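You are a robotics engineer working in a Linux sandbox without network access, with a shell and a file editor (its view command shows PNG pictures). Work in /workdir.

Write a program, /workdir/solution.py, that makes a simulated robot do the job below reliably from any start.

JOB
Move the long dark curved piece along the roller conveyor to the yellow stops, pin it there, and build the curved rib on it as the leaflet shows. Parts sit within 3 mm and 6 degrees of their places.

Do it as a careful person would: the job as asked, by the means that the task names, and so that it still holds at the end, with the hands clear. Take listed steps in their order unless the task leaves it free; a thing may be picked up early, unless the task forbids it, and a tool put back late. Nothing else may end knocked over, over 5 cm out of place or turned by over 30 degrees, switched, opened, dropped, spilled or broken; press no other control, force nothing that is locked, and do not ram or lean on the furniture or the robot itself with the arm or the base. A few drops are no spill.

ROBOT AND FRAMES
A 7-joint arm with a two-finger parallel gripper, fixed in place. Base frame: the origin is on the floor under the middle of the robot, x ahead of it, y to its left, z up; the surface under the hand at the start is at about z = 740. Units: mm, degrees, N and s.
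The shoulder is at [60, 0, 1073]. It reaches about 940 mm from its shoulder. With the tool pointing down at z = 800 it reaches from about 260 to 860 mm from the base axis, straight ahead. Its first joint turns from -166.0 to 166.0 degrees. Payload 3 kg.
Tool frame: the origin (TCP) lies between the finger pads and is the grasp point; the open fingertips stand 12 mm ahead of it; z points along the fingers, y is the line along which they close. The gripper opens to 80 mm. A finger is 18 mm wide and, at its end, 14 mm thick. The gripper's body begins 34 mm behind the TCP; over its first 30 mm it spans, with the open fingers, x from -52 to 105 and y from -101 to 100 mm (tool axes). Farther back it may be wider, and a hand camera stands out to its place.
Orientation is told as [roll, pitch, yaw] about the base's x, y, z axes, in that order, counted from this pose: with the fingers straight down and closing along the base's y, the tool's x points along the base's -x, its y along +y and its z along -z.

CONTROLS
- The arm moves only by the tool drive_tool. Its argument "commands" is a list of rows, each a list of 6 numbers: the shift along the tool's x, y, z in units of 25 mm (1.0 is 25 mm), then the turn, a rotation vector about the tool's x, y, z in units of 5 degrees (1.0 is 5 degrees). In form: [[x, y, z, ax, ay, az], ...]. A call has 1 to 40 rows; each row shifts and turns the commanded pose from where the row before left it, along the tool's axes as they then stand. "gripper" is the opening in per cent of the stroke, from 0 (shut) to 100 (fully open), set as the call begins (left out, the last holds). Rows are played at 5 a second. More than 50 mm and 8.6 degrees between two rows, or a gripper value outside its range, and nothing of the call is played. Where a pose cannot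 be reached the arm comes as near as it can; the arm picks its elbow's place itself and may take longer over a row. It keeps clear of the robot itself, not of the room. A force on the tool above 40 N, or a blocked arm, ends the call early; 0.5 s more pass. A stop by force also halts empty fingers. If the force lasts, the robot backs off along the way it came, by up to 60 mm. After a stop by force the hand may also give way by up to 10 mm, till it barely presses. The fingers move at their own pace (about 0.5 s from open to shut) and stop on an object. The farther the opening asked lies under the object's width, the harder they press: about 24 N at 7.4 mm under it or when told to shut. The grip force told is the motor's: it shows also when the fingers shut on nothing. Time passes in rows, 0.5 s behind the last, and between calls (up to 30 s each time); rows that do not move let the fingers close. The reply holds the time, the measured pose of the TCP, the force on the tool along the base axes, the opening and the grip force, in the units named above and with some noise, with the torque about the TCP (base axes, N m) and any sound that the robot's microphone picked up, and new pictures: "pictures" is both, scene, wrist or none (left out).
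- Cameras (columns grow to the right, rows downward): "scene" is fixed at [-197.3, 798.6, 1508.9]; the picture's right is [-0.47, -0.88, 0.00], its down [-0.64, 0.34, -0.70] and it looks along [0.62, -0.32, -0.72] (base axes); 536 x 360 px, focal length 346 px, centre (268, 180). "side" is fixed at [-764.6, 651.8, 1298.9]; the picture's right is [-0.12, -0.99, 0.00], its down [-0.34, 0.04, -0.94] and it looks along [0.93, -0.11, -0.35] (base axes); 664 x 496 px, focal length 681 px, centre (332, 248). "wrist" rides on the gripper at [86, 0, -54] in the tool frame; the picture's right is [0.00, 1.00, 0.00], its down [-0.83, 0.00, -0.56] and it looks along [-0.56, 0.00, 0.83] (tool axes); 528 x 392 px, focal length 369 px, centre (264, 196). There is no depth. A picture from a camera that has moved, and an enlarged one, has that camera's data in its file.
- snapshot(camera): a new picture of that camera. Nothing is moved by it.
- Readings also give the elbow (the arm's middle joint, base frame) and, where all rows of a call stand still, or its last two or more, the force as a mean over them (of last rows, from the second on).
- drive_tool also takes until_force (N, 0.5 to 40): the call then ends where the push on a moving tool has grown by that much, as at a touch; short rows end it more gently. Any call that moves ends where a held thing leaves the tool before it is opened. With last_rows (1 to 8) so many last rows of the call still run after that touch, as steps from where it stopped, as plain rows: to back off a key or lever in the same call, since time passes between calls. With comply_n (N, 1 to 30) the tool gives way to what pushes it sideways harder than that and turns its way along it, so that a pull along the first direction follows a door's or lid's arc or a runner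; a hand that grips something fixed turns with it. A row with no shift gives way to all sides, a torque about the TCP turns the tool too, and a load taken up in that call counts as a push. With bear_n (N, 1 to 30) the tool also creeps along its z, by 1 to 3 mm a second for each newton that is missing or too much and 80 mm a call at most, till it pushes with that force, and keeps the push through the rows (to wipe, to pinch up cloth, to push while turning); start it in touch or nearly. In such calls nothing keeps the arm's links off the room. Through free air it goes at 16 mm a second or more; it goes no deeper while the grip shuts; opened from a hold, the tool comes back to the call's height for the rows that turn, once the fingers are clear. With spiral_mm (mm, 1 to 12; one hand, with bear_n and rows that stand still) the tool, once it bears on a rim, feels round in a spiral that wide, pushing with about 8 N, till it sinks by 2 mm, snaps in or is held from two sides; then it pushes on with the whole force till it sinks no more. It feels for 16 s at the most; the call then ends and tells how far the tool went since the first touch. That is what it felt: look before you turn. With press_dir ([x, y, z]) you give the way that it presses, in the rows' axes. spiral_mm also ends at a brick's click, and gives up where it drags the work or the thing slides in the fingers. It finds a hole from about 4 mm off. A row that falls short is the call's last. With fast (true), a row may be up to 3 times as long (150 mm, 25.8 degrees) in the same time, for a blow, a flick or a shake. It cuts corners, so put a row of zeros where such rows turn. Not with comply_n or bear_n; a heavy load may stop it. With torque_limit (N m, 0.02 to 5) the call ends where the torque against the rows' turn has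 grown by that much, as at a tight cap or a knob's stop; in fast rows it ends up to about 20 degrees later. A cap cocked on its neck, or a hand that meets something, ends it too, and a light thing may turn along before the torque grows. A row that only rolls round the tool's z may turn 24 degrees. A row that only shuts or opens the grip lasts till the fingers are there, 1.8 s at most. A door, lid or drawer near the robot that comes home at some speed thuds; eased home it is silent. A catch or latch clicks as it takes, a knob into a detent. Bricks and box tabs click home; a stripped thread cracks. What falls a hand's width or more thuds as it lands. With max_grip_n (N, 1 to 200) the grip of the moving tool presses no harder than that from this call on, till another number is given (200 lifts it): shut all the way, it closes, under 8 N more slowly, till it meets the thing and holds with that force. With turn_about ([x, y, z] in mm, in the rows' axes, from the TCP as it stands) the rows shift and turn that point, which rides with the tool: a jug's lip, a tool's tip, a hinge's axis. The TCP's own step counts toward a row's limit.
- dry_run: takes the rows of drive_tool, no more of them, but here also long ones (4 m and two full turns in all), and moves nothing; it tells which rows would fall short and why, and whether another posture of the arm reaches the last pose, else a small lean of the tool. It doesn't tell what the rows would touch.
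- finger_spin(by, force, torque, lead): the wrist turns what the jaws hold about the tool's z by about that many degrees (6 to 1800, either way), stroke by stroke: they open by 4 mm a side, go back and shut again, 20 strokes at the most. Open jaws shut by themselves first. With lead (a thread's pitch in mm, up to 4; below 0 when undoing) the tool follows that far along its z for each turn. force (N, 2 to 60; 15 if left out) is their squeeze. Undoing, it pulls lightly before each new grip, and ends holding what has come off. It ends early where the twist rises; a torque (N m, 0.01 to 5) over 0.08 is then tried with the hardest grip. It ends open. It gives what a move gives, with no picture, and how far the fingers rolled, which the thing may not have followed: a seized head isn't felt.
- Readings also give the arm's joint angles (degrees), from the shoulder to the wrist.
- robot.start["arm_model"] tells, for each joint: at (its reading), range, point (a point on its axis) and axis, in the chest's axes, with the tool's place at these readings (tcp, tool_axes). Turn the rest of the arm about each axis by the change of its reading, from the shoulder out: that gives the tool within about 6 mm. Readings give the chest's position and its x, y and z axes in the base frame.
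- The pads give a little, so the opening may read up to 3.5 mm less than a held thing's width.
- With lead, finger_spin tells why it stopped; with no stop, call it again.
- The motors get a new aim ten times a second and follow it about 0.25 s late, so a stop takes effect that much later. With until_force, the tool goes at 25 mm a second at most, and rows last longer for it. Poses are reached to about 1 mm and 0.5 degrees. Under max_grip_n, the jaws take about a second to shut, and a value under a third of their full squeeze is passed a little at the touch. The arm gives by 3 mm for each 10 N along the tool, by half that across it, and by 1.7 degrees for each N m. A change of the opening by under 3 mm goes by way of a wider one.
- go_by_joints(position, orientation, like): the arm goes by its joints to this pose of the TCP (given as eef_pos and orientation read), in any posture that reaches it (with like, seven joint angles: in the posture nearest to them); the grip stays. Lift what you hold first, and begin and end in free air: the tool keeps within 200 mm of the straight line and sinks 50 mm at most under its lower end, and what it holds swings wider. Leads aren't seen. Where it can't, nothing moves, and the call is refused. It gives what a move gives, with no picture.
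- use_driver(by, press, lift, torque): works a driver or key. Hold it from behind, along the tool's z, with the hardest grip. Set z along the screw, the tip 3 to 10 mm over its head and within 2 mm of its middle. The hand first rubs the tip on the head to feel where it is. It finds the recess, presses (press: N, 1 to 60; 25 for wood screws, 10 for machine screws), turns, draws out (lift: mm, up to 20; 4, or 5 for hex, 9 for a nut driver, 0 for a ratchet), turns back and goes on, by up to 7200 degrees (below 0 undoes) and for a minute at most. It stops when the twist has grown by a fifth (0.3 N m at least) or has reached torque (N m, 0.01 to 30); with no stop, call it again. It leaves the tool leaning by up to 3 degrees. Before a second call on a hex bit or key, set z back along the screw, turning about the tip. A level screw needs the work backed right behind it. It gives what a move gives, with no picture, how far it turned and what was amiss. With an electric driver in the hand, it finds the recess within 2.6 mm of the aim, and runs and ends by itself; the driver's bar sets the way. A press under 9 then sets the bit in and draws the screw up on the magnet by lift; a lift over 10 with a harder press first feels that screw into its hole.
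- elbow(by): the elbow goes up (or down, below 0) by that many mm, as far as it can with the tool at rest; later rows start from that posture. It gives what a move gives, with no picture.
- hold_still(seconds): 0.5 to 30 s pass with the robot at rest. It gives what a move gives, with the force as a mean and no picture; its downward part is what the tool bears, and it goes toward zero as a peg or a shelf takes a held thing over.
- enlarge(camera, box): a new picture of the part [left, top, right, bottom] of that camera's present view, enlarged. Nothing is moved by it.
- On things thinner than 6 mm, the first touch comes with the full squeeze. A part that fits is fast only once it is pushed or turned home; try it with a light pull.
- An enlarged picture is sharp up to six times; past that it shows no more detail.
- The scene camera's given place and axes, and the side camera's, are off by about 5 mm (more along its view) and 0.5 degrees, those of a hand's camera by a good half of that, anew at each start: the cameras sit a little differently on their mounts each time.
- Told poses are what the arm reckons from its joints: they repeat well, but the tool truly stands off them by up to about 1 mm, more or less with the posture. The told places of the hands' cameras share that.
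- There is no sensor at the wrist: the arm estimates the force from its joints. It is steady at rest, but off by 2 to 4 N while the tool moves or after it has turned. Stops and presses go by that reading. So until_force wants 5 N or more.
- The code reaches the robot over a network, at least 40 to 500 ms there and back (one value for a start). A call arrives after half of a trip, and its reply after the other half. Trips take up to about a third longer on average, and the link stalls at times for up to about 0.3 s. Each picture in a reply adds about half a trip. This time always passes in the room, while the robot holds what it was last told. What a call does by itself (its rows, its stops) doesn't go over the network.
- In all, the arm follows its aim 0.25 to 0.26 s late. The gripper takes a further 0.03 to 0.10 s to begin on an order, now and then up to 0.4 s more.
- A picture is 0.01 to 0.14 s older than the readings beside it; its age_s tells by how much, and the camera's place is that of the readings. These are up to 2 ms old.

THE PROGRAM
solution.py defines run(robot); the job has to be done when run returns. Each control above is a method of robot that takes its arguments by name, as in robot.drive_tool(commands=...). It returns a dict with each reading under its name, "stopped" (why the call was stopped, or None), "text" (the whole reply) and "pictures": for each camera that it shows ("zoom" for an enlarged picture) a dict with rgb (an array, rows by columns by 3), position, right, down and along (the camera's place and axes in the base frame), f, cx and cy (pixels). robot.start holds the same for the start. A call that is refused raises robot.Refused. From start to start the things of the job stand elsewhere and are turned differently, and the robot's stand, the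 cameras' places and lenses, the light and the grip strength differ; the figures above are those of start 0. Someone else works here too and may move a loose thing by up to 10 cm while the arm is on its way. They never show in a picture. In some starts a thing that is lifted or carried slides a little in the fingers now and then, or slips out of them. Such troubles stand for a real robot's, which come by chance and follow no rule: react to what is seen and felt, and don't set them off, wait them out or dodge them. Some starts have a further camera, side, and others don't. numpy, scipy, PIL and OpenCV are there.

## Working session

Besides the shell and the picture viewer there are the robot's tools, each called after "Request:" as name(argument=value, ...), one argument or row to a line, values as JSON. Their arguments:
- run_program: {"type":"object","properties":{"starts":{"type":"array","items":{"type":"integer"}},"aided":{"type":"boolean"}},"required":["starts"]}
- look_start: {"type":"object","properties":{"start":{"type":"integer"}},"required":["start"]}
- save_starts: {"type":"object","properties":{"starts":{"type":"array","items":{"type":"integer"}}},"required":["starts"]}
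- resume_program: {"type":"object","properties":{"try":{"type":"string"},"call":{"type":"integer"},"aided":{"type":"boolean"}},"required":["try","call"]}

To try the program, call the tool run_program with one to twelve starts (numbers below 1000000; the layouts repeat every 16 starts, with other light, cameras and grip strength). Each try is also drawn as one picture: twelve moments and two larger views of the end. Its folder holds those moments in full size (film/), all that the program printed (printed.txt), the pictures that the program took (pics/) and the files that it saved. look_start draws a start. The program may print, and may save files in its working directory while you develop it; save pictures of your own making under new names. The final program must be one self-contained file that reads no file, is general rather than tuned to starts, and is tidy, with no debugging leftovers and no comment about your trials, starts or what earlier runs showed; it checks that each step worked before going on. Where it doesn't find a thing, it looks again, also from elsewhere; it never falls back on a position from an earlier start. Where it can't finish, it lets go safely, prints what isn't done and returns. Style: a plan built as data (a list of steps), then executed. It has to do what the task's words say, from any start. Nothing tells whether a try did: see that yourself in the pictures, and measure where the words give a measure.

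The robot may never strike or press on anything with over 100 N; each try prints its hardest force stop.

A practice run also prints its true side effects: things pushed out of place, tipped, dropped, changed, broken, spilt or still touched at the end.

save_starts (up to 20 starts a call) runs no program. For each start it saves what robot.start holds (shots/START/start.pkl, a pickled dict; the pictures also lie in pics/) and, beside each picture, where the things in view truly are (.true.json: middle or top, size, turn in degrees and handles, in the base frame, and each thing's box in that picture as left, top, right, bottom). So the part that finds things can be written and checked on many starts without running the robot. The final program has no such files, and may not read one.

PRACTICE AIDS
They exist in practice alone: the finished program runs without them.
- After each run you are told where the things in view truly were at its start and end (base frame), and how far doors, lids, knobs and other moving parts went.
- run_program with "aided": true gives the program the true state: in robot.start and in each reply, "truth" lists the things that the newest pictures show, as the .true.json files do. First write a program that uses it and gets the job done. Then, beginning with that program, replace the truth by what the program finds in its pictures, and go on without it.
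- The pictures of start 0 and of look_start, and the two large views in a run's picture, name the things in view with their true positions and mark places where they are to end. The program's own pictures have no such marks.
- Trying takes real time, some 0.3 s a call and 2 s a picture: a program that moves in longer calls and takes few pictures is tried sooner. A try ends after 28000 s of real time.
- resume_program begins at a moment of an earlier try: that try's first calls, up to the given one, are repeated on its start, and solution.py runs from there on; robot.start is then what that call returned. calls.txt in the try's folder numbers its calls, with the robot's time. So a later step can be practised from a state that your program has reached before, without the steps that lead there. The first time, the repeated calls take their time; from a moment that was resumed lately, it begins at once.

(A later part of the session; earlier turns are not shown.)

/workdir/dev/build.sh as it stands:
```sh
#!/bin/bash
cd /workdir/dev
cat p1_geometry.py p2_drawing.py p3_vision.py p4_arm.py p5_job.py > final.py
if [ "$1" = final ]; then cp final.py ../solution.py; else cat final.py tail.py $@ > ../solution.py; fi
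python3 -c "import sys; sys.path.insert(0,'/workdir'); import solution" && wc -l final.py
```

Request:
run_program(
  starts=[50,51,52,53,54,55,56,57],
)

```text
start 50: the program ran to its end; ended at 522 s after 280 calls; force stops 0; side effects: none; picture: runs/035_start50/film.png
truly, at the start (base frame, mm): long dark curved piece middle [292.0, 695.0, 792.0], turned -45.0 degrees; short curved strip middle [148.0, 591.0, 756.0], turned -42.0 degrees; web plate middle [298.0, 466.0, 771.0], turned 45.0 degrees; web plate middle [330.0, 433.0, 771.0], turned 45.0 degrees; web plate middle [363.0, 401.0, 771.0], turned 45.0 degrees; web plate middle [395.0, 368.0, 771.0], turned 45.0 degrees; fixing lug middle [455.0, 308.0, 764.0], turned 45.0 degrees; lifting eye middle [488.0, 276.0, 773.0], turned 45.0 degrees; fixing lug middle [520.0, 243.0, 764.0], turned 45.0 degrees; locating pin middle [348.0, 301.0, 764.0], turned 148.0 degrees; locating pin middle [461.0, 368.0, 764.0], turned -176.0 degrees
truly, at the end (base frame, mm): long dark curved piece middle [605.0, 399.0, 792.0], turned -45.0 degrees; short curved strip middle [611.0, 406.0, 840.0], turned -45.0 degrees; web plate middle [677.0, 336.0, 816.0], turned 33.0 degrees; web plate middle [638.0, 387.0, 816.0], turned 41.0 degrees; web plate middle [593.0, 433.0, 816.0], turned 49.0 degrees; web plate middle [541.0, 470.0, 816.0], turned 58.0 degrees; fixing lug middle [568.0, 452.0, 857.0], turned 144.0 degrees; lifting eye middle [617.0, 410.0, 866.0], turned 135.0 degrees; fixing lug middle [659.0, 363.0, 857.0], turned 127.0 degrees; locating pin middle [489.0, 500.0, 800.0], turned 149.0 degrees; locating pin middle [705.0, 284.0, 800.0], turned 161.0 degrees; conveyor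 roller middle [449.0, 555.0, 776.0], turned to 1497.7 degrees (shut 0.0, open 360.0); conveyor roller middle [421.0, 583.0, 776.0], turned to 686.2 degrees (shut 0.0, open 360.0); conveyor roller middle [392.0, 612.0, 776.0], turned to 715.1 degrees (shut 0.0, open 360.0)
truly, parts that move: conveyor roller turns from 0 (shut) to 360 (open) degrees: 0 at the start, 0 to 1497.7 on the way, 1497.7 at the end; conveyor roller turns from 0 (shut) to 360 (open) degrees: 0 at the start, -0.1 to 686.2 on the way, 686.2 at the end; conveyor roller turns from 0 (shut) to 360 (open) degrees: 0 at the start, -0.1 to 715.1 on the way, 715.1 at the end; conveyor roller turns from 0 (shut) to 360 (open) degrees: 0 at the start, 0 to 0 on the way, 0 at the end; conveyor roller turns from 0 (shut) to 360 (open) degrees: -0 at the start, -0 to 768.1 on the way, 768.1 at the end; conveyor roller turns from 0 (shut) to 360 (open) degrees: -0 at the start, -0 to 275.5 on the way, 275.5 at the end; conveyor roller turns from 0 (shut) to 360 (open) degrees: -0 at the start, -0 to -0 on the way, -0 at the end; conveyor roller turns from 0 (shut) to 360 (open) degrees: -0 at the start, -0 to 444.3 on the way, 444.3 at the end
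The rib is built.

start 51: the program ran to its end; ended at 527 s after 267 calls; force stops 0; side effects: none; picture: runs/035_start51/film.png
truly, at the start (base frame, mm): long dark curved piece middle [292.0, 695.0, 792.0], turned -45.0 degrees; short curved strip middle [165.0, 616.0, 756.0], turned -53.0 degrees; web plate middle [298.0, 466.0, 771.0], turned 45.0 degrees; web plate middle [330.0, 433.0, 771.0], turned 45.0 degrees; web plate middle [363.0, 401.0, 771.0], turned 45.0 degrees; web plate middle [395.0, 368.0, 771.0], turned 45.0 degrees; fixing lug middle [455.0, 308.0, 764.0], turned 45.0 degrees; lifting eye middle [488.0, 276.0, 773.0], turned 45.0 degrees; fixing lug middle [520.0, 243.0, 764.0], turned 45.0 degrees; locating pin middle [510.0, 186.0, 764.0], turned 52.0 degrees; locating pin middle [537.0, 115.0, 764.0], turned 35.0 degrees; conveyor roller middle [449.0, 555.0, 776.0], turned to 0.0 degrees (shut 0.0, open 360.0); conveyor roller middle [421.0, 583.0, 776.0], turned to 0.0 degrees (shut 0.0, open 360.0); conveyor roller middle [393.0, 612.0, 776.0], turned to 0.0 degrees (shut 0.0, open 360.0); conveyor roller middle [364.0, 640.0, 776.0], turned to -0.0 degrees (shut 0.0, open 360.0); conveyor roller middle [336.0, 668.0, 776.0], turned to -0.0 degrees (shut 0.0, open 360.0)
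truly, at the end (base frame, mm): long dark curved piece middle [605.0, 399.0, 792.0], turned -45.0 degrees; short curved strip middle [612.0, 406.0, 840.0], turned -45.0 degrees; web plate middle [677.0, 336.0, 816.0], turned 33.0 degrees; web plate middle [638.0, 387.0, 816.0], turned 41.0 degrees; web plate middle [593.0, 432.0, 816.0], turned 49.0 degrees; web plate middle [542.0, 471.0, 816.0], turned 57.0 degrees; fixing lug middle [569.0, 452.0, 857.0], turned 143.0 degrees; lifting eye middle [617.0, 411.0, 866.0], turned 135.0 degrees; fixing lug middle [659.0, 362.0, 857.0], turned 127.0 degrees; locating pin middle [489.0, 500.0, 800.0], turned 81.0 degrees; locating pin middle [705.0, 284.0, 800.0], turned 45.0 degrees; conveyor roller middle [449.0, 555.0, 776.0], turned to 1456.7 degrees (shut 0.0, open 360.0); conveyor roller middle [421.0, 583.0, 776.0], turned to 735.6 degrees (shut 0.0, open 360.0); conveyor roller middle [393.0, 612.0, 776.0], turned to 719.8 degrees (shut 0.0, open 360.0); curved rib leaflet middle [608.0, 726.0, 873.0], turned -43.0 degrees
truly, parts that move: conveyor roller turns from 0 (shut) to 360 (open) degrees: 0 at the start, 0 to 1456.7 on the way, 1456.7 at the end; conveyor roller turns from 0 (shut) to 360 (open) degrees: 0 at the start, 0 to 735.6 on the way, 735.6 at the end; conveyor roller turns from 0 (shut) to 360 (open) degrees: 0 at the start, 0 to 719.8 on the way, 719.8 at the end; conveyor roller turns from 0 (shut) to 360 (open) degrees: -0 at the start, -0.2 to 749.4 on the way, 749.4 at the end; conveyor roller turns from 0 (shut) to 360 (open) degrees: -0 at the start, -1 to 787 on the way, 787 at the end; conveyor roller turns from 0 (shut) to 360 (open) degrees: 0 at the start, 0 to 1456.7 on the way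, 1456.7 at the end; conveyor roller turns from 0 (shut) to 360 (open) degrees: -0 at the start, -0 to -0 on the way, -0 at the end; conveyor roller turns from 0 (shut) to 360 (open) degrees: -0 at the start, -0 to 275.6 on the way, 275.6 at the end
The rib is built.

start 52: the program ran to its end; ended at 948 s after 492 calls; force stops 0; side effects: none; picture: runs/035_start52/film.png
truly, at the start (base frame, mm): long dark curved piece middle [292.0, 695.0, 792.0], turned -45.0 degrees; short curved strip middle [119.0, 632.0, 756.0], turned -34.0 degrees; web plate middle [298.0, 466.0, 771.0], turned 45.0 degrees; web plate middle [330.0, 433.0, 771.0], turned 45.0 degrees; web plate middle [363.0, 401.0, 771.0], turned 45.0 degrees; web plate middle [395.0, 368.0, 771.0], turned 45.0 degrees; fixing lug middle [455.0, 308.0, 764.0], turned 45.0 degrees; lifting eye middle [488.0, 276.0, 773.0], turned 45.0 degrees; fixing lug middle [520.0, 243.0, 764.0], turned 45.0 degrees; locating pin middle [629.0, 182.0, 764.0], turned 129.0 degrees; locating pin middle [711.0, 182.0, 764.0], turned -32.0 degrees; conveyor roller middle [279.0, 725.0, 776.0], turned to -0.4 degrees (shut 0.0, open 360.0); conveyor roller middle [251.0, 753.0, 776.0], turned to -0.0 degrees (shut 0.0, open 360.0); conveyor roller middle [308.0, 696.0, 776.0], turned to -0.0 degrees (shut 0.0, open 360.0); conveyor roller middle [223.0, 781.0, 776.0], turned to -0.0 degrees (shut 0.0, open 360.0); conveyor roller middle [336.0, 668.0, 776.0], turned to -0.0 degrees (shut 0.0, open 360.0)
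truly, at the end (base frame, mm): long dark curved piece middle [605.0, 399.0, 792.0], turned -45.0 degrees; short curved strip middle [611.0, 406.0, 840.0], turned -45.0 degrees; web plate middle [676.0, 336.0, 816.0], turned 32.0 degrees; web plate middle [638.0, 387.0, 816.0], turned 41.0 degrees; web plate middle [593.0, 433.0, 816.0], turned 49.0 degrees; web plate middle [542.0, 471.0, 816.0], turned 57.0 degrees; fixing lug middle [568.0, 454.0, 857.0], turned 143.0 degrees; lifting eye middle [617.0, 411.0, 866.0], turned 135.0 degrees; fixing lug middle [658.0, 363.0, 857.0], turned 127.0 degrees; locating pin middle [489.0, 500.0, 800.0], turned 146.0 degrees; locating pin middle [705.0, 283.0, 800.0], turned -60.0 degrees; conveyor roller middle [449.0, 555.0, 776.0], turned to 1442.1 degrees (shut 0.0, open 360.0); conveyor roller middle [421.0, 583.0, 776.0], turned to 1165.5 degrees (shut 0.0, open 360.0); curved rib leaflet middle [631.0, 690.0, 873.0], turned -45.0 degrees; conveyor roller middle [393.0, 612.0, 776.0], turned to 1125.2 degrees (shut 0.0, open 360.0)
truly, parts that move: conveyor roller turns from 0 (shut) to 360 (open) degrees: -0.4 at the start, -0.4 to 607.2 on the way, 607.2 at the end; conveyor roller turns from 0 (shut) to 360 (open) degrees: -0 at the start, -0 to 444.9 on the way, 444.9 at the end; conveyor roller turns from 0 (shut) to 360 (open) degrees: -0 at the start, -0.3 to 752.8 on the way, 752.8 at the end; conveyor roller turns from 0 (shut) to 360 (open) degrees: -0 at the start, -0 to 289.7 on the way, 289.7 at the end; conveyor roller turns from 0 (shut) to 360 (open) degrees: -0 at the start, -0.3 to 925.7 on the way, 925.7 at the end; conveyor roller turns from 0 (shut) to 360 (open) degrees: 0 at the start, 0 to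 1445 on the way, 1442.1 at the end; conveyor roller turns from 0 (shut) to 360 (open) degrees: 0 at the start, 0 to 1165.5 on the way, 1165.5 at the end; conveyor roller turns from 0 (shut) to 360 (open) degrees: 0 at the start, 0 to 1125.2 on the way, 1125.2 at the end
short strip: the part has slipped out of the hand
short strip: the part has slipped out of the hand
The rib is built.

start 53: the program ran to its end; ended at 777 s after 377 calls; force stops 0; side effects: none; picture: runs/035_start53/film.png
truly, at the start (base frame, mm): long dark curved piece middle [363.0, 624.0, 792.0], turned -45.0 degrees; short curved strip middle [261.0, 525.0, 756.0], turned -47.0 degrees; web plate middle [368.0, 395.0, 771.0], turned 45.0 degrees; web plate middle [401.0, 363.0, 771.0], turned 45.0 degrees; web plate middle [433.0, 330.0, 771.0], turned 45.0 degrees; web plate middle [466.0, 298.0, 771.0], turned 45.0 degrees; fixing lug middle [526.0, 238.0, 764.0], turned 45.0 degrees; lifting eye middle [559.0, 205.0, 773.0], turned 45.0 degrees; fixing lug middle [591.0, 173.0, 764.0], turned 45.0 degrees; locating pin middle [422.0, 231.0, 764.0], turned -94.0 degrees; locating pin middle [565.0, 325.0, 768.0], turned 176.0 degrees
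truly, at the end (base frame, mm): long dark curved piece middle [676.0, 328.0, 792.0], turned -45.0 degrees; short curved strip middle [683.0, 335.0, 840.0], turned -45.0 degrees; web plate middle [748.0, 265.0, 816.0], turned 33.0 degrees; web plate middle [710.0, 316.0, 816.0], turned 41.0 degrees; web plate middle [664.0, 362.0, 816.0], turned 49.0 degrees; web plate middle [613.0, 400.0, 816.0], turned -123.0 degrees; fixing lug middle [730.0, 291.0, 857.0], turned 127.0 degrees; lifting eye middle [689.0, 340.0, 866.0], turned 134.0 degrees; fixing lug middle [640.0, 382.0, 857.0], turned 143.0 degrees; locating pin middle [776.0, 213.0, 800.0], turned -114.0 degrees; locating pin middle [560.0, 429.0, 800.0], turned -162.0 degrees; conveyor roller middle [520.0, 484.0, 776.0], turned to 1418.3 degrees (shut 0.0, open 360.0); conveyor roller middle [491.0, 513.0, 776.0], turned to 699.8 degrees (shut 0.0, open 360.0); conveyor roller middle [463.0, 541.0, 776.0], turned to 714.8 degrees (shut 0.0, open 360.0); curved rib leaflet middle [682.0, 644.0, 873.0], turned -48.0 degrees
truly, parts that move: conveyor roller turns from 0 (shut) to 360 (open) degrees: 0 at the start, 0 to 1418.3 on the way, 1418.3 at the end; conveyor roller turns from 0 (shut) to 360 (open) degrees: 0 at the start, 0 to 699.8 on the way, 699.8 at the end; conveyor roller turns from 0 (shut) to 360 (open) degrees: 0 at the start, 0 to 714.8 on the way, 714.8 at the end; conveyor roller turns from 0 (shut) to 360 (open) degrees: 0 at the start, 0 to 1418.3 on the way, 1418.3 at the end; conveyor roller turns from 0 (shut) to 360 (open) degrees: -0 at the start, -0 to 765.1 on the way, 765.1 at the end; conveyor roller turns from 0 (shut) to 360 (open) degrees: -0 at the start, -0 to 274.6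 on the way, 274.6 at the end; conveyor roller turns from 0 (shut) to 360 (open) degrees: -0 at the start, -0 to 119.4 on the way, 119.4 at the end; conveyor roller turns from 0 (shut) to 360 (open) degrees: -0 at the start, -0 to 431.7 on the way, 431.7 at the end
short strip: the short curved strip does not go in
The rib is built.

start 54: the program ran to its end; ended at 876 s after 508 calls; force stops 0; side effects: none; picture: runs/035_start54/film.png
truly, at the start (base frame, mm): long dark curved piece middle [327.0, 660.0, 792.0], turned -45.0 degrees; short curved strip middle [178.0, 515.0, 750.0], turned -46.0 degrees; web plate middle [333.0, 431.0, 771.0], turned 45.0 degrees; web plate middle [366.0, 398.0, 771.0], turned 45.0 degrees; web plate middle [398.0, 366.0, 771.0], turned 45.0 degrees; web plate middle [431.0, 333.0, 771.0], turned 45.0 degrees; fixing lug middle [491.0, 273.0, 764.0], turned 45.0 degrees; lifting eye middle [523.0, 240.0, 773.0], turned 45.0 degrees; fixing lug middle [556.0, 208.0, 764.0], turned 45.0 degrees; locating pin middle [513.0, 360.0, 764.0], turned 45.0 degrees; locating pin middle [455.0, 220.0, 764.0], turned -13.0 degrees; conveyor roller middle [343.0, 661.0, 776.0], turned to -0.0 degrees (shut 0.0, open 360.0); conveyor roller middle [315.0, 689.0, 776.0], turned to -0.4 degrees (shut 0.0, open 360.0); conveyor roller middle [371.0, 633.0, 776.0], turned to -0.0 degrees (shut 0.0, open 360.0); conveyor roller middle [286.0, 718.0, 776.0], turned to -0.0 degrees (shut 0.0, open 360.0); conveyor roller middle [400.0, 605.0, 776.0], turned to -0.0 degrees (shut 0.0, open 360.0)
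truly, at the end (base frame, mm): long dark curved piece middle [640.0, 364.0, 792.0], turned -45.0 degrees; short curved strip middle [647.0, 370.0, 840.0], turned 135.0 degrees; web plate middle [712.0, 301.0, 816.0], turned 33.0 degrees; web plate middle [674.0, 352.0, 816.0], turned 41.0 degrees; web plate middle [628.0, 397.0, 816.0], turned 49.0 degrees; web plate middle [577.0, 435.0, 816.0], turned 57.0 degrees; fixing lug middle [604.0, 417.0, 857.0], turned 143.0 degrees; lifting eye middle [652.0, 376.0, 866.0], turned 135.0 degrees; fixing lug middle [694.0, 328.0, 857.0], turned 127.0 degrees; locating pin middle [741.0, 249.0, 800.0], turned 26.0 degrees; locating pin middle [524.0, 464.0, 800.0], turned 1.0 degrees; conveyor roller middle [484.0, 520.0, 776.0], turned to 1474.0 degrees (shut 0.0, open 360.0); conveyor roller middle [456.0, 548.0, 776.0], turned to 710.5 degrees (shut 0.0, open 360.0); curved rib leaflet middle [725.0, 664.0, 873.0], turned -50.0 degrees; conveyor roller middle [428.0, 576.0, 776.0], turned to 746.1 degrees (shut 0.0, open 360.0)
truly, parts that move: conveyor roller turns from 0 (shut) to 360 (open) degrees: -0 at the start, -0.8 to 737.1 on the way, 737.1 at the end; conveyor roller turns from 0 (shut) to 360 (open) degrees: -0.4 at the start, -0.4 to 615.1 on the way, 615 at the end; conveyor roller turns from 0 (shut) to 360 (open) degrees: -0 at the start, -0.7 to 793.3 on the way, 793.3 at the end; conveyor roller turns from 0 (shut) to 360 (open) degrees: -0 at the start, -0 to 448.3 on the way, 448.3 at the end; conveyor roller turns from 0 (shut) to 360 (open) degrees: -0 at the start, -0.3 to 758.4 on the way, 758.4 at the end; conveyor roller turns from 0 (shut) to 360 (open) degrees: 0 at the start, 0 to 1474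 on the way, 1474 at the end; conveyor roller turns from 0 (shut) to 360 (open) degrees: 0 at the start, 0 to 710.5 on the way, 710.5 at the end; conveyor roller turns from 0 (shut) to 360 (open) degrees: 0 at the start, 0 to 746.1 on the way, 746.1 at the end
short strip: the part has slipped out of the hand
The rib is built.

start 55: the program ran to its end; ended at 494 s after 268 calls; force stops 0; side effects: none; picture: runs/035_start55/film.png
truly, at the start (base frame, mm): long dark curved piece middle [257.0, 730.0, 792.0], turned -45.0 degrees; short curved strip middle [94.0, 604.0, 753.0], turned -37.0 degrees; web plate middle [262.0, 501.0, 771.0], turned 45.0 degrees; web plate middle [295.0, 469.0, 771.0], turned 45.0 degrees; web plate middle [327.0, 436.0, 771.0], turned 45.0 degrees; web plate middle [360.0, 404.0, 771.0], turned 45.0 degrees; fixing lug middle [420.0, 344.0, 764.0], turned 45.0 degrees; lifting eye middle [453.0, 311.0, 773.0], turned 45.0 degrees; fixing lug middle [485.0, 278.0, 764.0], turned 45.0 degrees; locating pin middle [668.0, 163.0, 764.0], turned 81.0 degrees; locating pin middle [409.0, 274.0, 764.0], turned 149.0 degrees
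truly, at the end (base frame, mm): long dark curved piece middle [569.0, 434.0, 792.0], turned -45.0 degrees; short curved strip middle [576.0, 441.0, 840.0], turned -45.0 degrees; web plate middle [641.0, 371.0, 816.0], turned 33.0 degrees; web plate middle [603.0, 422.0, 816.0], turned 41.0 degrees; web plate middle [558.0, 468.0, 816.0], turned 49.0 degrees; web plate middle [506.0, 506.0, 816.0], turned 57.0 degrees; fixing lug middle [533.0, 488.0, 857.0], turned 143.0 degrees; lifting eye middle [581.0, 446.0, 866.0], turned 135.0 degrees; fixing lug middle [624.0, 398.0, 857.0], turned 127.0 degrees; locating pin middle [454.0, 535.0, 800.0], turned 132.0 degrees; locating pin middle [670.0, 319.0, 800.0], turned 128.0 degrees; conveyor roller middle [414.0, 590.0, 776.0], turned to 1462.0 degrees (shut 0.0, open 360.0); conveyor roller middle [386.0, 619.0, 776.0], turned to 1240.9 degrees (shut 0.0, open 360.0); conveyor roller middle [357.0, 647.0, 776.0], turned to 1119.3 degrees (shut 0.0, open 360.0)
truly, parts that move: conveyor roller turns from 0 (shut) to 360 (open) degrees: 0 at the start, 0 to 1462 on the way, 1462 at the end; conveyor roller turns from 0 (shut) to 360 (open) degrees: 0 at the start, -0.1 to 1240.9 on the way, 1240.9 at the end; conveyor roller turns from 0 (shut) to 360 (open) degrees: 0 at the start, 0 to 1119.3 on the way, 1119.3 at the end; conveyor roller turns from 0 (shut) to 360 (open) degrees: 0 at the start, 0 to 0 on the way, 0 at the end; conveyor roller turns from 0 (shut) to 360 (open) degrees: -0 at the start, -0.3 to 1053.1 on the way, 1053.1 at the end; conveyor roller turns from 0 (shut) to 360 (open) degrees: -0 at the start, -0.3 to 908.6 on the way, 908.6 at the end; conveyor roller turns from 0 (shut) to 360 (open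) degrees: -0 at the start, -0 to 288.9 on the way, 288.9 at the end; conveyor roller turns from 0 (shut) to 360 (open) degrees: -0 at the start, -0 to -0 on the way, -0 at the end
The rib is built.

start 56: the program ran to its end; ended at 459 s after 261 calls; force stops 0; side effects: none; picture: runs/035_start56/film.png
truly, at the start (base frame, mm): long dark curved piece middle [327.0, 801.0, 792.0], turned -45.0 degrees; short curved strip middle [179.0, 664.0, 753.0], turned -55.0 degrees; web plate middle [333.0, 572.0, 771.0], turned 45.0 degrees; web plate middle [366.0, 539.0, 771.0], turned 45.0 degrees; web plate middle [398.0, 507.0, 771.0], turned 45.0 degrees; web plate middle [431.0, 474.0, 771.0], turned 45.0 degrees; fixing lug middle [491.0, 414.0, 764.0], turned 45.0 degrees; lifting eye middle [523.0, 382.0, 773.0], turned 45.0 degrees; fixing lug middle [556.0, 349.0, 764.0], turned 45.0 degrees; locating pin middle [498.0, 294.0, 764.0], turned 90.0 degrees; locating pin middle [617.0, 186.0, 764.0], turned 93.0 degrees; conveyor roller middle [428.0, 718.0, 776.0], turned to 0.0 degrees (shut 0.0, open 360.0); conveyor roller middle [400.0, 746.0, 776.0], turned to -0.0 degrees (shut 0.0, open 360.0); conveyor roller middle [456.0, 689.0, 776.0], turned to 0.0 degrees (shut 0.0, open 360.0); conveyor roller middle [371.0, 774.0, 776.0], turned to -0.0 degrees (shut 0.0, open 360.0); conveyor roller middle [485.0, 661.0, 776.0], turned to 0.0 degrees (shut 0.0, open 360.0)
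truly, at the end (base frame, mm): long dark curved piece middle [640.0, 505.0, 792.0], turned -45.0 degrees; short curved strip middle [647.0, 511.0, 840.0], turned -45.0 degrees; web plate middle [712.0, 442.0, 816.0], turned 33.0 degrees; web plate middle [674.0, 493.0, 816.0], turned 41.0 degrees; web plate middle [629.0, 538.0, 816.0], turned 49.0 degrees; web plate middle [578.0, 577.0, 816.0], turned 57.0 degrees; fixing lug middle [604.0, 559.0, 857.0], turned 143.0 degrees; lifting eye middle [653.0, 516.0, 866.0], turned 135.0 degrees; fixing lug middle [694.0, 468.0, 857.0], turned 127.0 degrees; locating pin middle [525.0, 606.0, 800.0], turned 110.0 degrees; locating pin middle [741.0, 390.0, 800.0], turned 89.0 degrees; conveyor roller middle [485.0, 661.0, 776.0], turned to 1501.9 degrees (shut 0.0, open 360.0); conveyor roller middle [456.0, 689.0, 776.0], turned to 789.8 degrees (shut 0.0, open 360.0); curved rib leaflet middle [716.0, 790.0, 873.0], turned -46.0 degrees; conveyor roller middle [428.0, 718.0, 776.0], turned to 728.0 degrees (shut 0.0, open 360.0)
truly, parts that move: conveyor roller turns from 0 (shut) to 360 (open) degrees: 0 at the start, 0 to 728 on the way, 728 at the end; conveyor roller turns from 0 (shut) to 360 (open) degrees: -0 at the start, -0.1 to 725 on the way, 725 at the end; conveyor roller turns from 0 (shut) to 360 (open) degrees: 0 at the start, -0.1 to 789.8 on the way, 789.8 at the end; conveyor roller turns from 0 (shut) to 360 (open) degrees: -0 at the start, -1.1 to 751.1 on the way, 751.1 at the end; conveyor roller turns from 0 (shut) to 360 (open) degrees: 0 at the start, 0 to 1501.9 on the way, 1501.9 at the end; conveyor roller turns from 0 (shut) to 360 (open) degrees: 0 at the start, 0 to 0 on the way,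 0 at the end; conveyor roller turns from 0 (shut) to 360 (open) degrees: -0 at the start, -0 to -0 on the way, -0 at the end; conveyor roller turns from 0 (shut) to 360 (open) degrees: -0 at the start, -0 to 443.1 on the way, 443.1 at the end
The rib is built.

start 57: the program ran to its end; ended at 499 s after 296 calls; force stops 0; side effects: none; picture: runs/035_start57/film.png
truly, at the start (base frame, mm): long dark curved piece middle [433.0, 695.0, 792.0], turned -45.0 degrees; short curved strip middle [311.0, 634.0, 756.0], turned -39.0 degrees; web plate middle [439.0, 466.0, 771.0], turned 45.0 degrees; web plate middle [472.0, 433.0, 771.0], turned 45.0 degrees; web plate middle [504.0, 401.0, 771.0], turned 45.0 degrees; web plate middle [537.0, 368.0, 771.0], turned 45.0 degrees; fixing lug middle [597.0, 308.0, 764.0], turned 45.0 degrees; lifting eye middle [629.0, 276.0, 773.0], turned 45.0 degrees; fixing lug middle [662.0, 243.0, 764.0], turned 45.0 degrees; locating pin middle [586.0, 447.0, 768.0], turned -127.0 degrees; locating pin middle [701.0, 92.0, 764.0], turned -97.0 degrees; conveyor roller middle [591.0, 555.0, 776.0], turned to 0.0 degrees (shut 0.0, open 360.0); conveyor roller middle [562.0, 583.0, 776.0], turned to 0.0 degrees (shut 0.0, open 360.0); conveyor roller middle [534.0, 612.0, 776.0], turned to 0.0 degrees (shut 0.0, open 360.0); conveyor roller middle [506.0, 640.0, 776.0], turned to -0.0 degrees (shut 0.0, open 360.0); conveyor roller middle [477.0, 668.0, 776.0], turned to -0.0 degrees (shut 0.0, open 360.0)
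truly, at the end (base frame, mm): long dark curved piece middle [746.0, 399.0, 792.0], turned -45.0 degrees; short curved strip middle [753.0, 406.0, 840.0], turned -45.0 degrees; web plate middle [683.0, 471.0, 816.0], turned -123.0 degrees; web plate middle [734.0, 432.0, 816.0], turned 49.0 degrees; web plate middle [779.0, 387.0, 816.0], turned 41.0 degrees; web plate middle [818.0, 336.0, 816.0], turned 33.0 degrees; fixing lug middle [800.0, 362.0, 857.0], turned -53.0 degrees; lifting eye middle [758.0, 411.0, 866.0], turned 135.0 degrees; fixing lug middle [710.0, 453.0, 857.0], turned 143.0 degrees; locating pin middle [630.0, 500.0, 800.0], turned -106.0 degrees; locating pin middle [847.0, 284.0, 800.0], turned -92.0 degrees; conveyor roller middle [591.0, 555.0, 776.0], turned to 1452.3 degrees (shut 0.0, open 360.0); conveyor roller middle [562.0, 583.0, 776.0], turned to 914.9 degrees (shut 0.0, open 360.0); conveyor roller middle [534.0, 612.0, 776.0], turned to 912.7 degrees (shut 0.0, open 360.0); curved rib leaflet middle [853.0, 709.0, 873.0], turned -46.0 degrees
truly, parts that move: conveyor roller turns from 0 (shut) to 360 (open) degrees: 0 at the start, 0 to 1452.3 on the way, 1452.3 at the end; conveyor roller turns from 0 (shut) to 360 (open) degrees: 0 at the start, -0.6 to 914.9 on the way, 914.9 at the end; conveyor roller turns from 0 (shut) to 360 (open) degrees: 0 at the start, -0.6 to 912.7 on the way, 912.7 at the end; conveyor roller turns from 0 (shut) to 360 (open) degrees: -0 at the start, -0.9 to 852.4 on the way, 852.4 at the end; conveyor roller turns from 0 (shut) to 360 (open) degrees: -0 at the start, -1 to 816.1 on the way, 816.1 at the end; conveyor roller turns from 0 (shut) to 360 (open) degrees: 0 at the start, 0 to 0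 on the way, 0 at the end; conveyor roller turns from 0 (shut) to 360 (open) degrees: -0 at the start, -0 to 282 on the way, 282 at the end; conveyor roller turns from 0 (shut) to 360 (open) degrees: -0 at the start, -0 to -0 on the way, -0 at the end
The rib is built.
```

View /workdir/runs/035_start54/film.png

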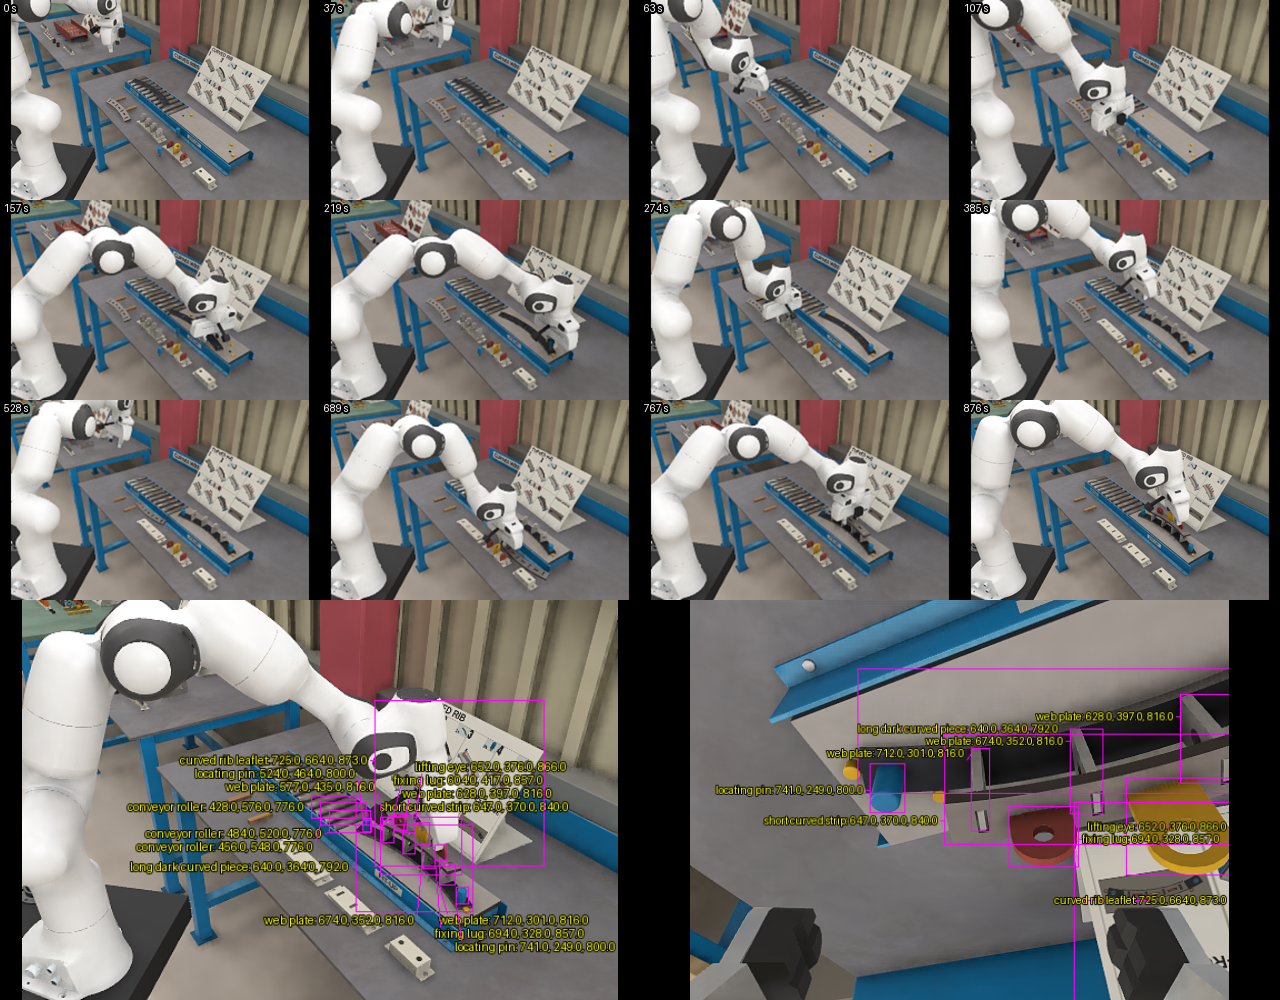

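```bash
cd /workdir/runs; ls 035_start54/pics | grep png | tail -5; ls 035_start55/pics | grep png | tail -4; ls 035_start54/film; grep -n "" 035_start53/calls.txt | sed -n '1,3p;225,300p' | cut -c1-170
```

```text
546_wrist.png
551_wrist.png
555_wrist.png
558_wrist.png
561_wrist.png
299_wrist.png
303_wrist.png
306_wrist.png
309_wrist.png
00_0s.png
01_37s.png
02_63s.png
03_107s.png
04_157s.png
05_219s.png
06_274s.png
07_385s.png
08_528s.png
09_689s.png
10_767s.png
11_876s.png
1:1 0.2 s dry_run
2:2 2.8 s drive_tool
3:3 3.7 s drive_tool
225:225 421.8 s drive_tool
226:226 422.1 s dry_run
227:227 423.6 s drive_tool
228:228 424.5 s drive_tool
229:229 425.5 s dry_run
230:230 427.0 s drive_tool
231:231 431.1 s drive_tool
232:232 432.1 s drive_tool
233:233 433.3 s drive_tool
234:234 438.4 s drive_tool
235:235 439.9 s drive_tool
236:236 441.2 s drive_tool
237:237 441.4 s dry_run
238:238 444.8 s drive_tool
239:239 448.4 s drive_tool
240:240 449.4 s drive_tool
241:241 452.9 s drive_tool
242:242 455.4 s drive_tool
243:243 472.8 s drive_tool
244:244 474.1 s drive_tool
245:245 475.2 s drive_tool
246:246 476.9 s drive_tool
247:247 477.8 s drive_tool
248:248 481.2 s drive_tool
249:249 483.7 s drive_tool
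250:250 501.0 s drive_tool
251:251 502.3 s drive_tool
252:252 504.0 s drive_tool
253:253 504.9 s drive_tool
254:254 508.1 s drive_tool
255:255 510.4 s drive_tool
256:256 527.7 s drive_tool
257:257 529.0 s drive_tool
258:258 530.1 s drive_tool
259:259 531.9 s drive_tool
260:260 532.1 s dry_run
261:261 532.5 s dry_run
262:262 532.7 s dry_run
263:263 533.0 s dry_run
264:264 533.3 s dry_run
265:265 533.6 s dry_run
266:266 533.9 s dry_run
267:267 534.2 s dry_run
268:268 534.6 s dry_run
269:269 534.9 s dry_run
270:270 535.3 s dry_run
271:271 535.6 s dry_run
272:272 536.0 s dry_run
273:273 536.3 s dry_run
274:274 536.6 s dry_run
275:275 536.8 s dry_run
276:276 537.1 s dry_run
277:277 542.9 s drive_tool
278:278 544.5 s drive_tool
279:279 546.0 s drive_tool
280:280 550.3 s drive_tool
281:281 551.9 s drive_tool
282:282 552.8 s drive_tool
283:283 554.9 s drive_tool
284:284 555.8 s drive_tool
285:285 558.0 s drive_tool
286:286 558.9 s drive_tool
287:287 561.1 s drive_tool
288:288 562.1 s drive_tool
289:289 564.3 s drive_tool
290:290 565.2 s drive_tool
291:291 567.8 s drive_tool
292:292 568.7 s drive_tool
293:293 589.7 s dry_run
294:294 591.8 s drive_tool
295:295 592.7 s drive_tool
296:296 595.6 s dry_run
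297:297 598.9 s drive_tool
298:298 599.9 s drive_tool
299:299 603.3 s dry_run
300:300 606.4 s drive_tool
```

```bash
cd /workdir/runs; ls 035_start53/pics | grep png | tr '\n' ' ' | cut -c600-; python3 - <<'E'
import cv2,numpy as np,glob
a=cv2.imread('035_start54/pics/558_wrist.png'); b=cv2.imread('035_start55/pics/306_wrist.png')
cv2.imwrite('/workdir/t1.png',cv2.resize(np.hstack([a,b]),None,fx=1.5,fy=1.5,interpolation=cv2.INTER_CUBIC))
E
```

```text
g 187_wrist.png 194_wrist.png 201_wrist.png 207_wrist.png 214_wrist.png 221_wrist.png 226_wrist.png 233_wrist.png 239_wrist.png 244_wrist.png 251_wrist.png 256_wrist.png 260_wrist.png 263_wrist.png 267_wrist.png 271_wrist.png 280_wrist.png 288_wrist.png 295_wrist.png 325_wrist.png 327_wrist.png 330_wrist.png 332_wrist.png 334_wrist.png 336_wrist.png 340_wrist.png 343_wrist.png 346_wrist.png 351_wrist.png 358_wrist.png 363_wrist.png 368_wrist.png 375_wrist.png 380_wrist.png 384_wrist.png 390_wrist.png 398_wrist.png 402_wrist.png 409_wrist.png 416_wrist.png 421_wrist.png 424_wrist.png 427_wrist.png 
```

View /workdir/t1.png

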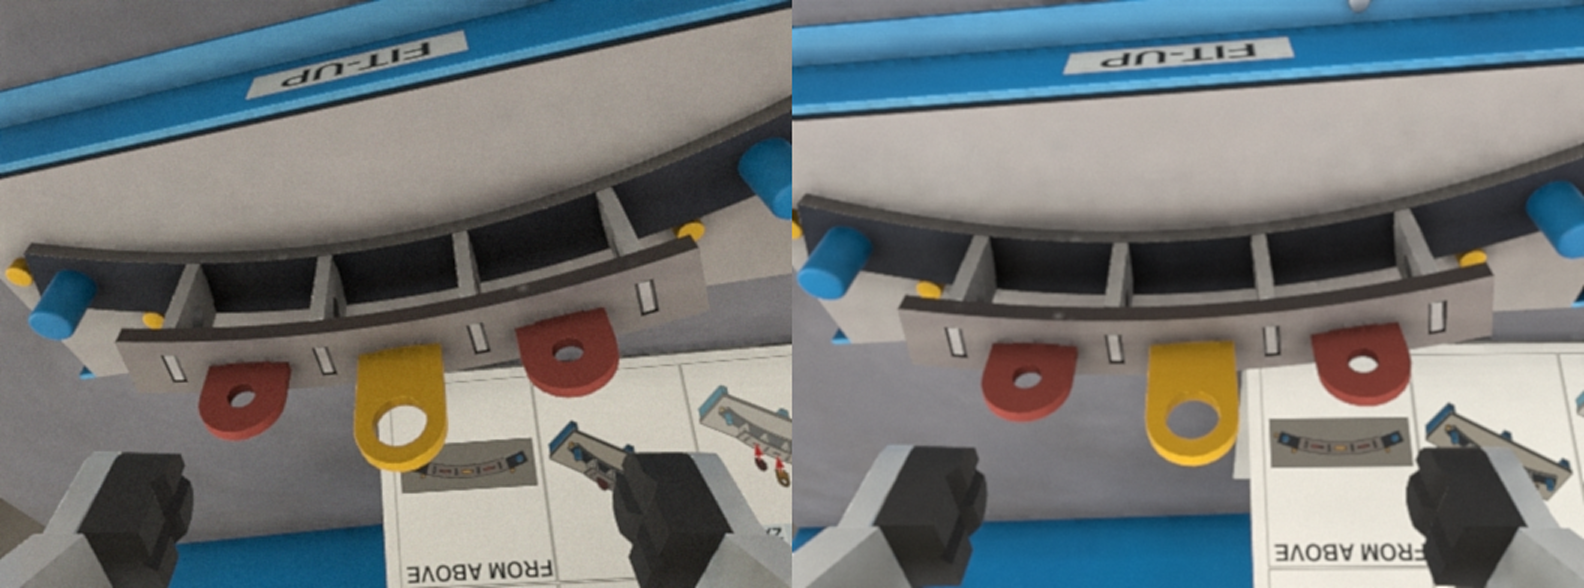

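```bash
cd /workdir/runs; python3 - <<'E'
import cv2,numpy as np,glob
ims=[cv2.imread(f'035_start53/pics/{n}_wrist.png') for n in (271,280,288,295,351,358)]
cv2.imwrite('/workdir/t1.png',np.vstack([np.hstack(ims[:3]),np.hstack(ims[3:])]))
E
cat 035_start53/pics/280_wrist.json | head -c 600
```

```text
{"position": [713.4, 244.3, 935.7], "right": [-0.7125, -0.7017, -0.0042], "down": [-0.5834, 0.5891, 0.5591], "along": [-0.3899, 0.4008, -0.8291], "f": 368.9, "cx": 264.0, "cy": 196.0, "age_s": 0.131}
```

View /workdir/t1.png

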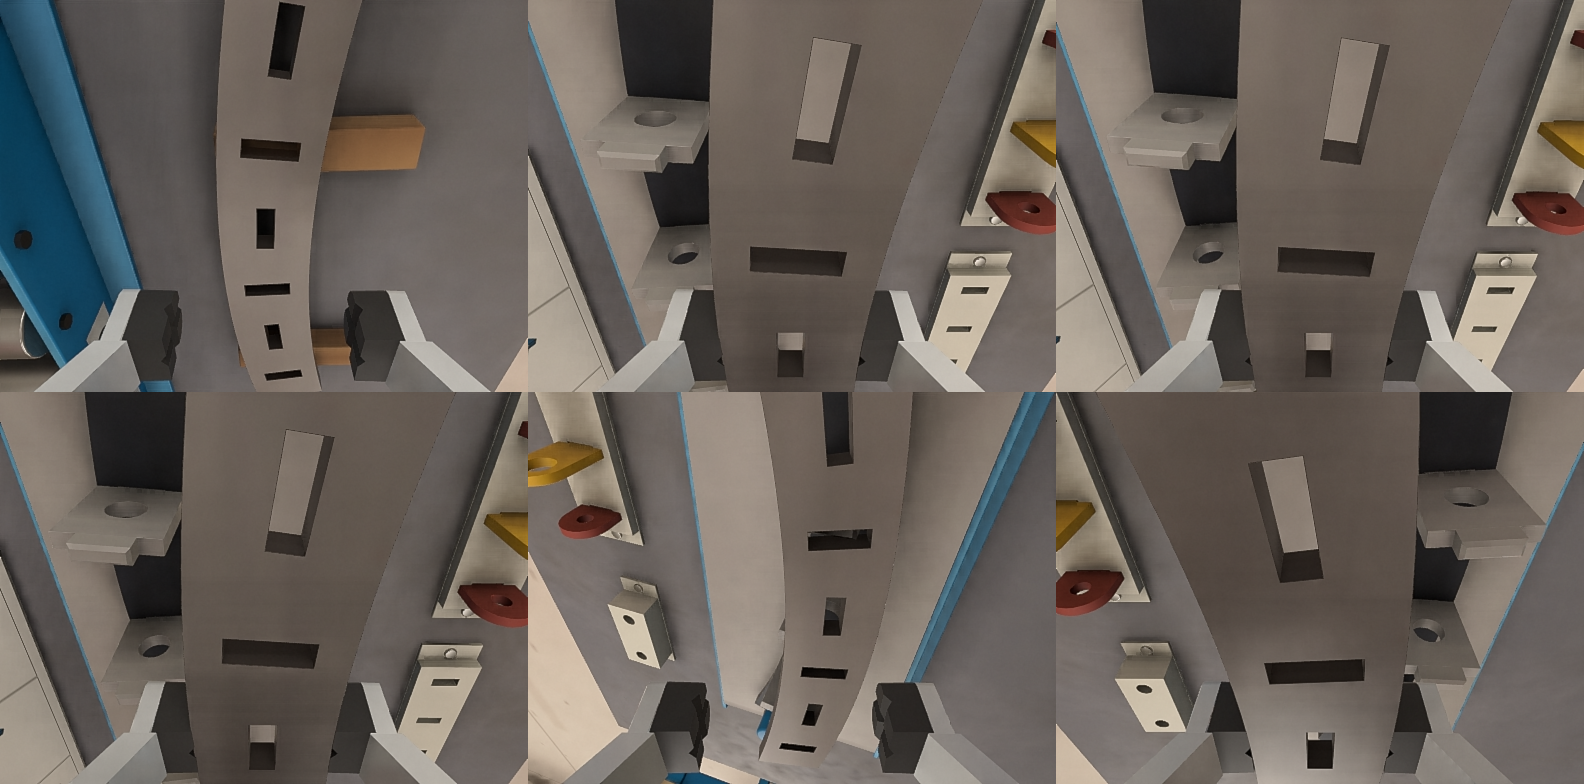

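```bash
cd /workdir/dev; ./build.sh
```

```text
1639 final.py
```

Request:
run_program(
  starts=[53],
  aided=true,
)

```text
start 53: the program ran to its end; ended at 541 s after 276 calls; force stops 0; side effects: none; picture: runs/036_start53/film.png
truly, at the start (base frame, mm): long dark curved piece middle [363.0, 624.0, 792.0], turned -45.0 degrees; short curved strip middle [261.0, 525.0, 756.0], turned -47.0 degrees; web plate middle [368.0, 395.0, 771.0], turned 45.0 degrees; web plate middle [401.0, 363.0, 771.0], turned 45.0 degrees; web plate middle [433.0, 330.0, 771.0], turned 45.0 degrees; web plate middle [466.0, 298.0, 771.0], turned 45.0 degrees; fixing lug middle [526.0, 238.0, 764.0], turned 45.0 degrees; lifting eye middle [559.0, 205.0, 773.0], turned 45.0 degrees; fixing lug middle [591.0, 173.0, 764.0], turned 45.0 degrees; locating pin middle [422.0, 231.0, 764.0], turned -94.0 degrees; locating pin middle [565.0, 325.0, 768.0], turned 176.0 degrees
truly, at the end (base frame, mm): long dark curved piece middle [675.0, 328.0, 792.0], turned -45.0 degrees; short curved strip middle [682.0, 335.0, 840.0], turned -45.0 degrees; web plate middle [747.0, 265.0, 816.0], turned 33.0 degrees; web plate middle [708.0, 316.0, 816.0], turned 41.0 degrees; web plate middle [663.0, 362.0, 816.0], turned 50.0 degrees; web plate middle [612.0, 400.0, 816.0], turned -123.0 degrees; fixing lug middle [729.0, 291.0, 857.0], turned 127.0 degrees; lifting eye middle [687.0, 340.0, 866.0], turned 133.0 degrees; fixing lug middle [639.0, 382.0, 857.0], turned 143.0 degrees; locating pin middle [776.0, 213.0, 800.0], turned -109.0 degrees; locating pin middle [560.0, 429.0, 800.0], turned -163.0 degrees; conveyor roller middle [520.0, 484.0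, 776.0], turned to 1418.6 degrees (shut 0.0, open 360.0); conveyor roller middle [491.0, 513.0, 776.0], turned to 734.0 degrees (shut 0.0, open 360.0); conveyor roller middle [463.0, 541.0, 776.0], turned to 790.5 degrees (shut 0.0, open 360.0); curved rib leaflet middle [682.0, 644.0, 873.0], turned -48.0 degrees
truly, parts that move: conveyor roller turns from 0 (shut) to 360 (open) degrees: 0 at the start, 0 to 1418.6 on the way, 1418.6 at the end; conveyor roller turns from 0 (shut) to 360 (open) degrees: 0 at the start, -1.7 to 734 on the way, 734 at the end; conveyor roller turns from 0 (shut) to 360 (open) degrees: 0 at the start, -2.2 to 790.5 on the way, 790.5 at the end; conveyor roller turns from 0 (shut) to 360 (open) degrees: 0 at the start, 0 to 0 on the way, 0 at the end; conveyor roller turns from 0 (shut) to 360 (open) degrees: -0 at the start, -1.6 to 796.4 on the way, 796.4 at the end; conveyor roller turns from 0 (shut) to 360 (open) degrees: -0 at the start, -0 to -0 on the way, -0 at the end; conveyor roller turns from 0 (shut) to 360 (open) degrees: -0 at the start, -0 to -0 on the way, -0 at the end; conveyor roller turns from 0 (shut) to 360 (open) degrees: -0 at the start, -0 to 448.6 on the way, 448.6 at the end
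t#131 EYE_SHAPE v[61, 62, 63] sup 0.92 at [ 1.26 26.87 56.01  0.11 -0.27 -1.31] moved [ 0.57  0.02 -0.25 -0.12 -0.27 -0.99]
The rib is built.
.                                                                                                                                                                                                                                                                                                                                                                                                                                                                                                                                                                                                                                                                                                                                                                                                                                                                                                                                                                                                                                                                                                                                                                                                                                                                                                                                                                                                                                                                                                                                                                                                                                                                                                                                                                                                                                                                                                                                                                                                                                                                                                                                                                                                                                                                                                                                                 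                                           .
SLIPS [] TROUBLES [] LEFT [] cpu 41 calls 227 views 64
```

```bash
cd /workdir/runs; sed -n '/== check the pins/,/== lug 1/p' 036_start53/printed.txt | grep -v "SIGHT\|SURVEY" | sed -e 's/  */ /g' | cut -c1-250 | head -70
```

```text
== check the pins and webs (call 191, cpu 34)
 c154 t376 [-119.66 -52.13 163.23] lean 10.1 yaw 0.3 st 493 w 45.6 f [0.4 0.3 0.3] 
 c155 t377 [-119.66 -52.13 163.33] lean 10.0 yaw 0.2 st 494 w 79.6 f [0.4 1. 0.2] 
 c156 t378 [-119.66 -52.13 163.33] lean 10.0 yaw 0.2 st 494 w 79.6 f [0.6 0.7 0.1] 
 c157 t380 [-20.74 -50.16 163.23] lean 9.9 yaw 0.0 st 517 w 79.6 f [-1.9 0.8 -2.3] 
 c158 t381 [-20.95 -50.09 163.23] lean 9.9 yaw -0.0 st 517 w 79.6 f [-1.3 0.3 -2.3] 
 c159 t383 [ 79.89 -46.21 163.73] lean 9.9 yaw 0.1 st 556 w 79.6 f [-1.8 1.5 -2.1] 
 c160 t384 [ 79.61 -46.21 163.83] lean 9.9 yaw 0.1 st 556 w 79.6 f [-1.4 1.2 -1.9] 
 fit#90 LONG_SHAPE v[46, 47, 48] sup 0.96 at [ 0.47 25.76 0.14 -0.67 -0.04 -0.07] moved [-0.36 -1. 0.28 -0.5 0.45 -0.07]
 fit#91 PIN_SHAPE v[46, 47, 48] sup 0.94 at [152.83 -1.33 9. -0.66 -0.11 -19.89] moved [-0.42 0.28 0.86 -0.46 0.47 0.05]
 fit#92 PIN_SHAPE v[46, 47, 48] sup 0.98 at [-152.43 -0.12 8.03 -0.09 -0.05 19.84] moved [ 0.52 0.47 -0.1 -0.1 0.01 0.05]
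 fit#93 WEB_SHAPE v[46, 47, 48] sup 0.89 at [95.18 14.97 8.89 0.01 -0.32 77.41] moved [-0.82 0.07 0.75 -0.02 -0.29 -0.29]
 fit#94 WEB_SHAPE v[46, 47, 48] sup 0.85 at [32.47 24.53 8.53 -0.1 0.01 85.54] moved [-0.01 -0.03 0.4 -0.09 0.02 -0.32]
 fit#95 WEB_SHAPE v[46, 47, 48] sup 0.86 at [-31.46 24.79 8.29 -0.06 -0.14 93.54] moved [ 0.08 0.08 0.15 -0.05 -0.13 -0.46]
 fit#96 WEB_SHAPE v[46, 47, 48] sup 0.84 at [-94.6 16.06 8.14 -0. 0.04 102.01] moved [ 0.43 0.12 -0. -0.01 0.04 -0.14]
== short strip (call 201, cpu 34)
 GRASP short curved strip at [-431.67 -135.62 -36. -0. -0. -2.36] grip [ 0. 0. 3. 0. -0. 180.] w 34.0 cost 1.0 play 14.0 feel False
 c161 t386 [ 79.61 -46.21 163.73] lean 9.9 yaw 0.1 st 556 w 47.6 f [-1.5 1.4 -1. ] 
 c162 t390 [-432.77 -134.67 17.03] lean 0.2 yaw 63.6 st 488 w 47.6 f [ 1.5 -0.7 -0.4] 
 c163 t391 [-432.34 -134.53 17.23] lean 0.1 yaw 63.6 st 488 w 47.6 f [ 1.9 -0.8 -0.6] 
 fit#97 STRIP_SHAPE v[49] sup 0.95 at [-432.33 -136.26 -36.43 -0. -0. -2.3 ] moved [-0.92 0.01 -0.43 0. 0. 0.07]
 c164 t392 [-432.49 -135.52 6.63] lean 0.1 yaw 64.0 st 488 w 47.6 f [0.3 0.1 1.4] 
 c165 t398 [-432.7 -135.73 -32.67] lean 0.1 yaw 64.0 st 495 w 47.6 f [ 0.8 0. -0.3] 
 c166 t399 [-432.7 -135.87 -32.67] lean 0.2 yaw 64.0 st 495 w 33.7 f [ 0.4 -0.2 -1.5] 
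 c167 t400 [-432.84 -135.59 -17.47] lean 0.1 yaw 64.0 st 492 w 33.7 f [-1.3 -0.3 -4.3] 
 c168 t404 [-329.97 14.87 63.63] lean 0.3 yaw 78.8 st 597 w 33.7 f [-2.7 1.2 -5.4] 
 c169 t408 [ 0.07 -24.16 93.53] lean 0.0 yaw 107.5 st 578 w 33.7 f [-0.1 -0.3 -4. ] 
 c170 t408 [ -0.07 -24.01 93.13] lean 0.0 yaw 107.5 st 578 w 33.7 f [-0.4 0. -3.8] 
 fit#98 STRIP_SHAPE v[50] sup 0.90 at [ 0.58 -23.78 89.72 0.05 0.05 -0.27] moved [-0.09 0.21 -0.53 0.05 0.1 0.03]
 fit#99 STRIP_SHAPE v[50] sup 0.86 at [ 0.64 -23.73 89.77 0.55 0.02 -0.3 ] moved [ 0.44 0.07 0.8 -0.08 1.13 0.02]
 fit#100 STRIP_SHAPE v[50] sup 0.89 at [ 0.55 -23.79 89.71 -0. 0.06 -0.26] moved [0.18 0.05 0.83 0.09 0.75 0.04]
 fit#101 LONG_SHAPE v[50] sup 0.96 at [ 0.24 25.81 -0.05 -0. -0. -0.01] moved [-0.12 0.19 -0.18 0. 0. 0.06]
 c171 t412 [ 0.05 26.26 65.53] lean 0.1 yaw 106.3 st 626 w 33.7 f [-0.2 0.5 -4.2] 
 c172 t415 [-0.1 25.7 51.63] lean 0.3 yaw 106.4 st 625 w 33.7 f [ 1.3 -1.3 -2.2] stopped in row 13: the force on the tool changed b 
 c173 t417 [ 0.05 26.26 51.13] lean 0.0 yaw 106.4 st 626 w 45.9 f [ 0.7 0.1 -0.6] 
 c174 t418 [ -0.17 26.76 101.53] lean 0.0 yaw 106.3 st 627 w 45.9 f [ 0.2 0.5 -1.3] 
 c175 t419 [ -0.45 26.76 101.13] lean 0.0 yaw 106.3 st 627 w 45.9 f [ 0.4 0.3 -1.1] 
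 fit#102 STRIP_SHAPE v[51] sup 0.95 at [ 0.63 26.32 47.8 0.65 -0.2 -0.19] moved [ 0.59 0.07 -0.19 0.32 -0.6 -0.18]
== lug 1 (call 218, cpu 36)
```

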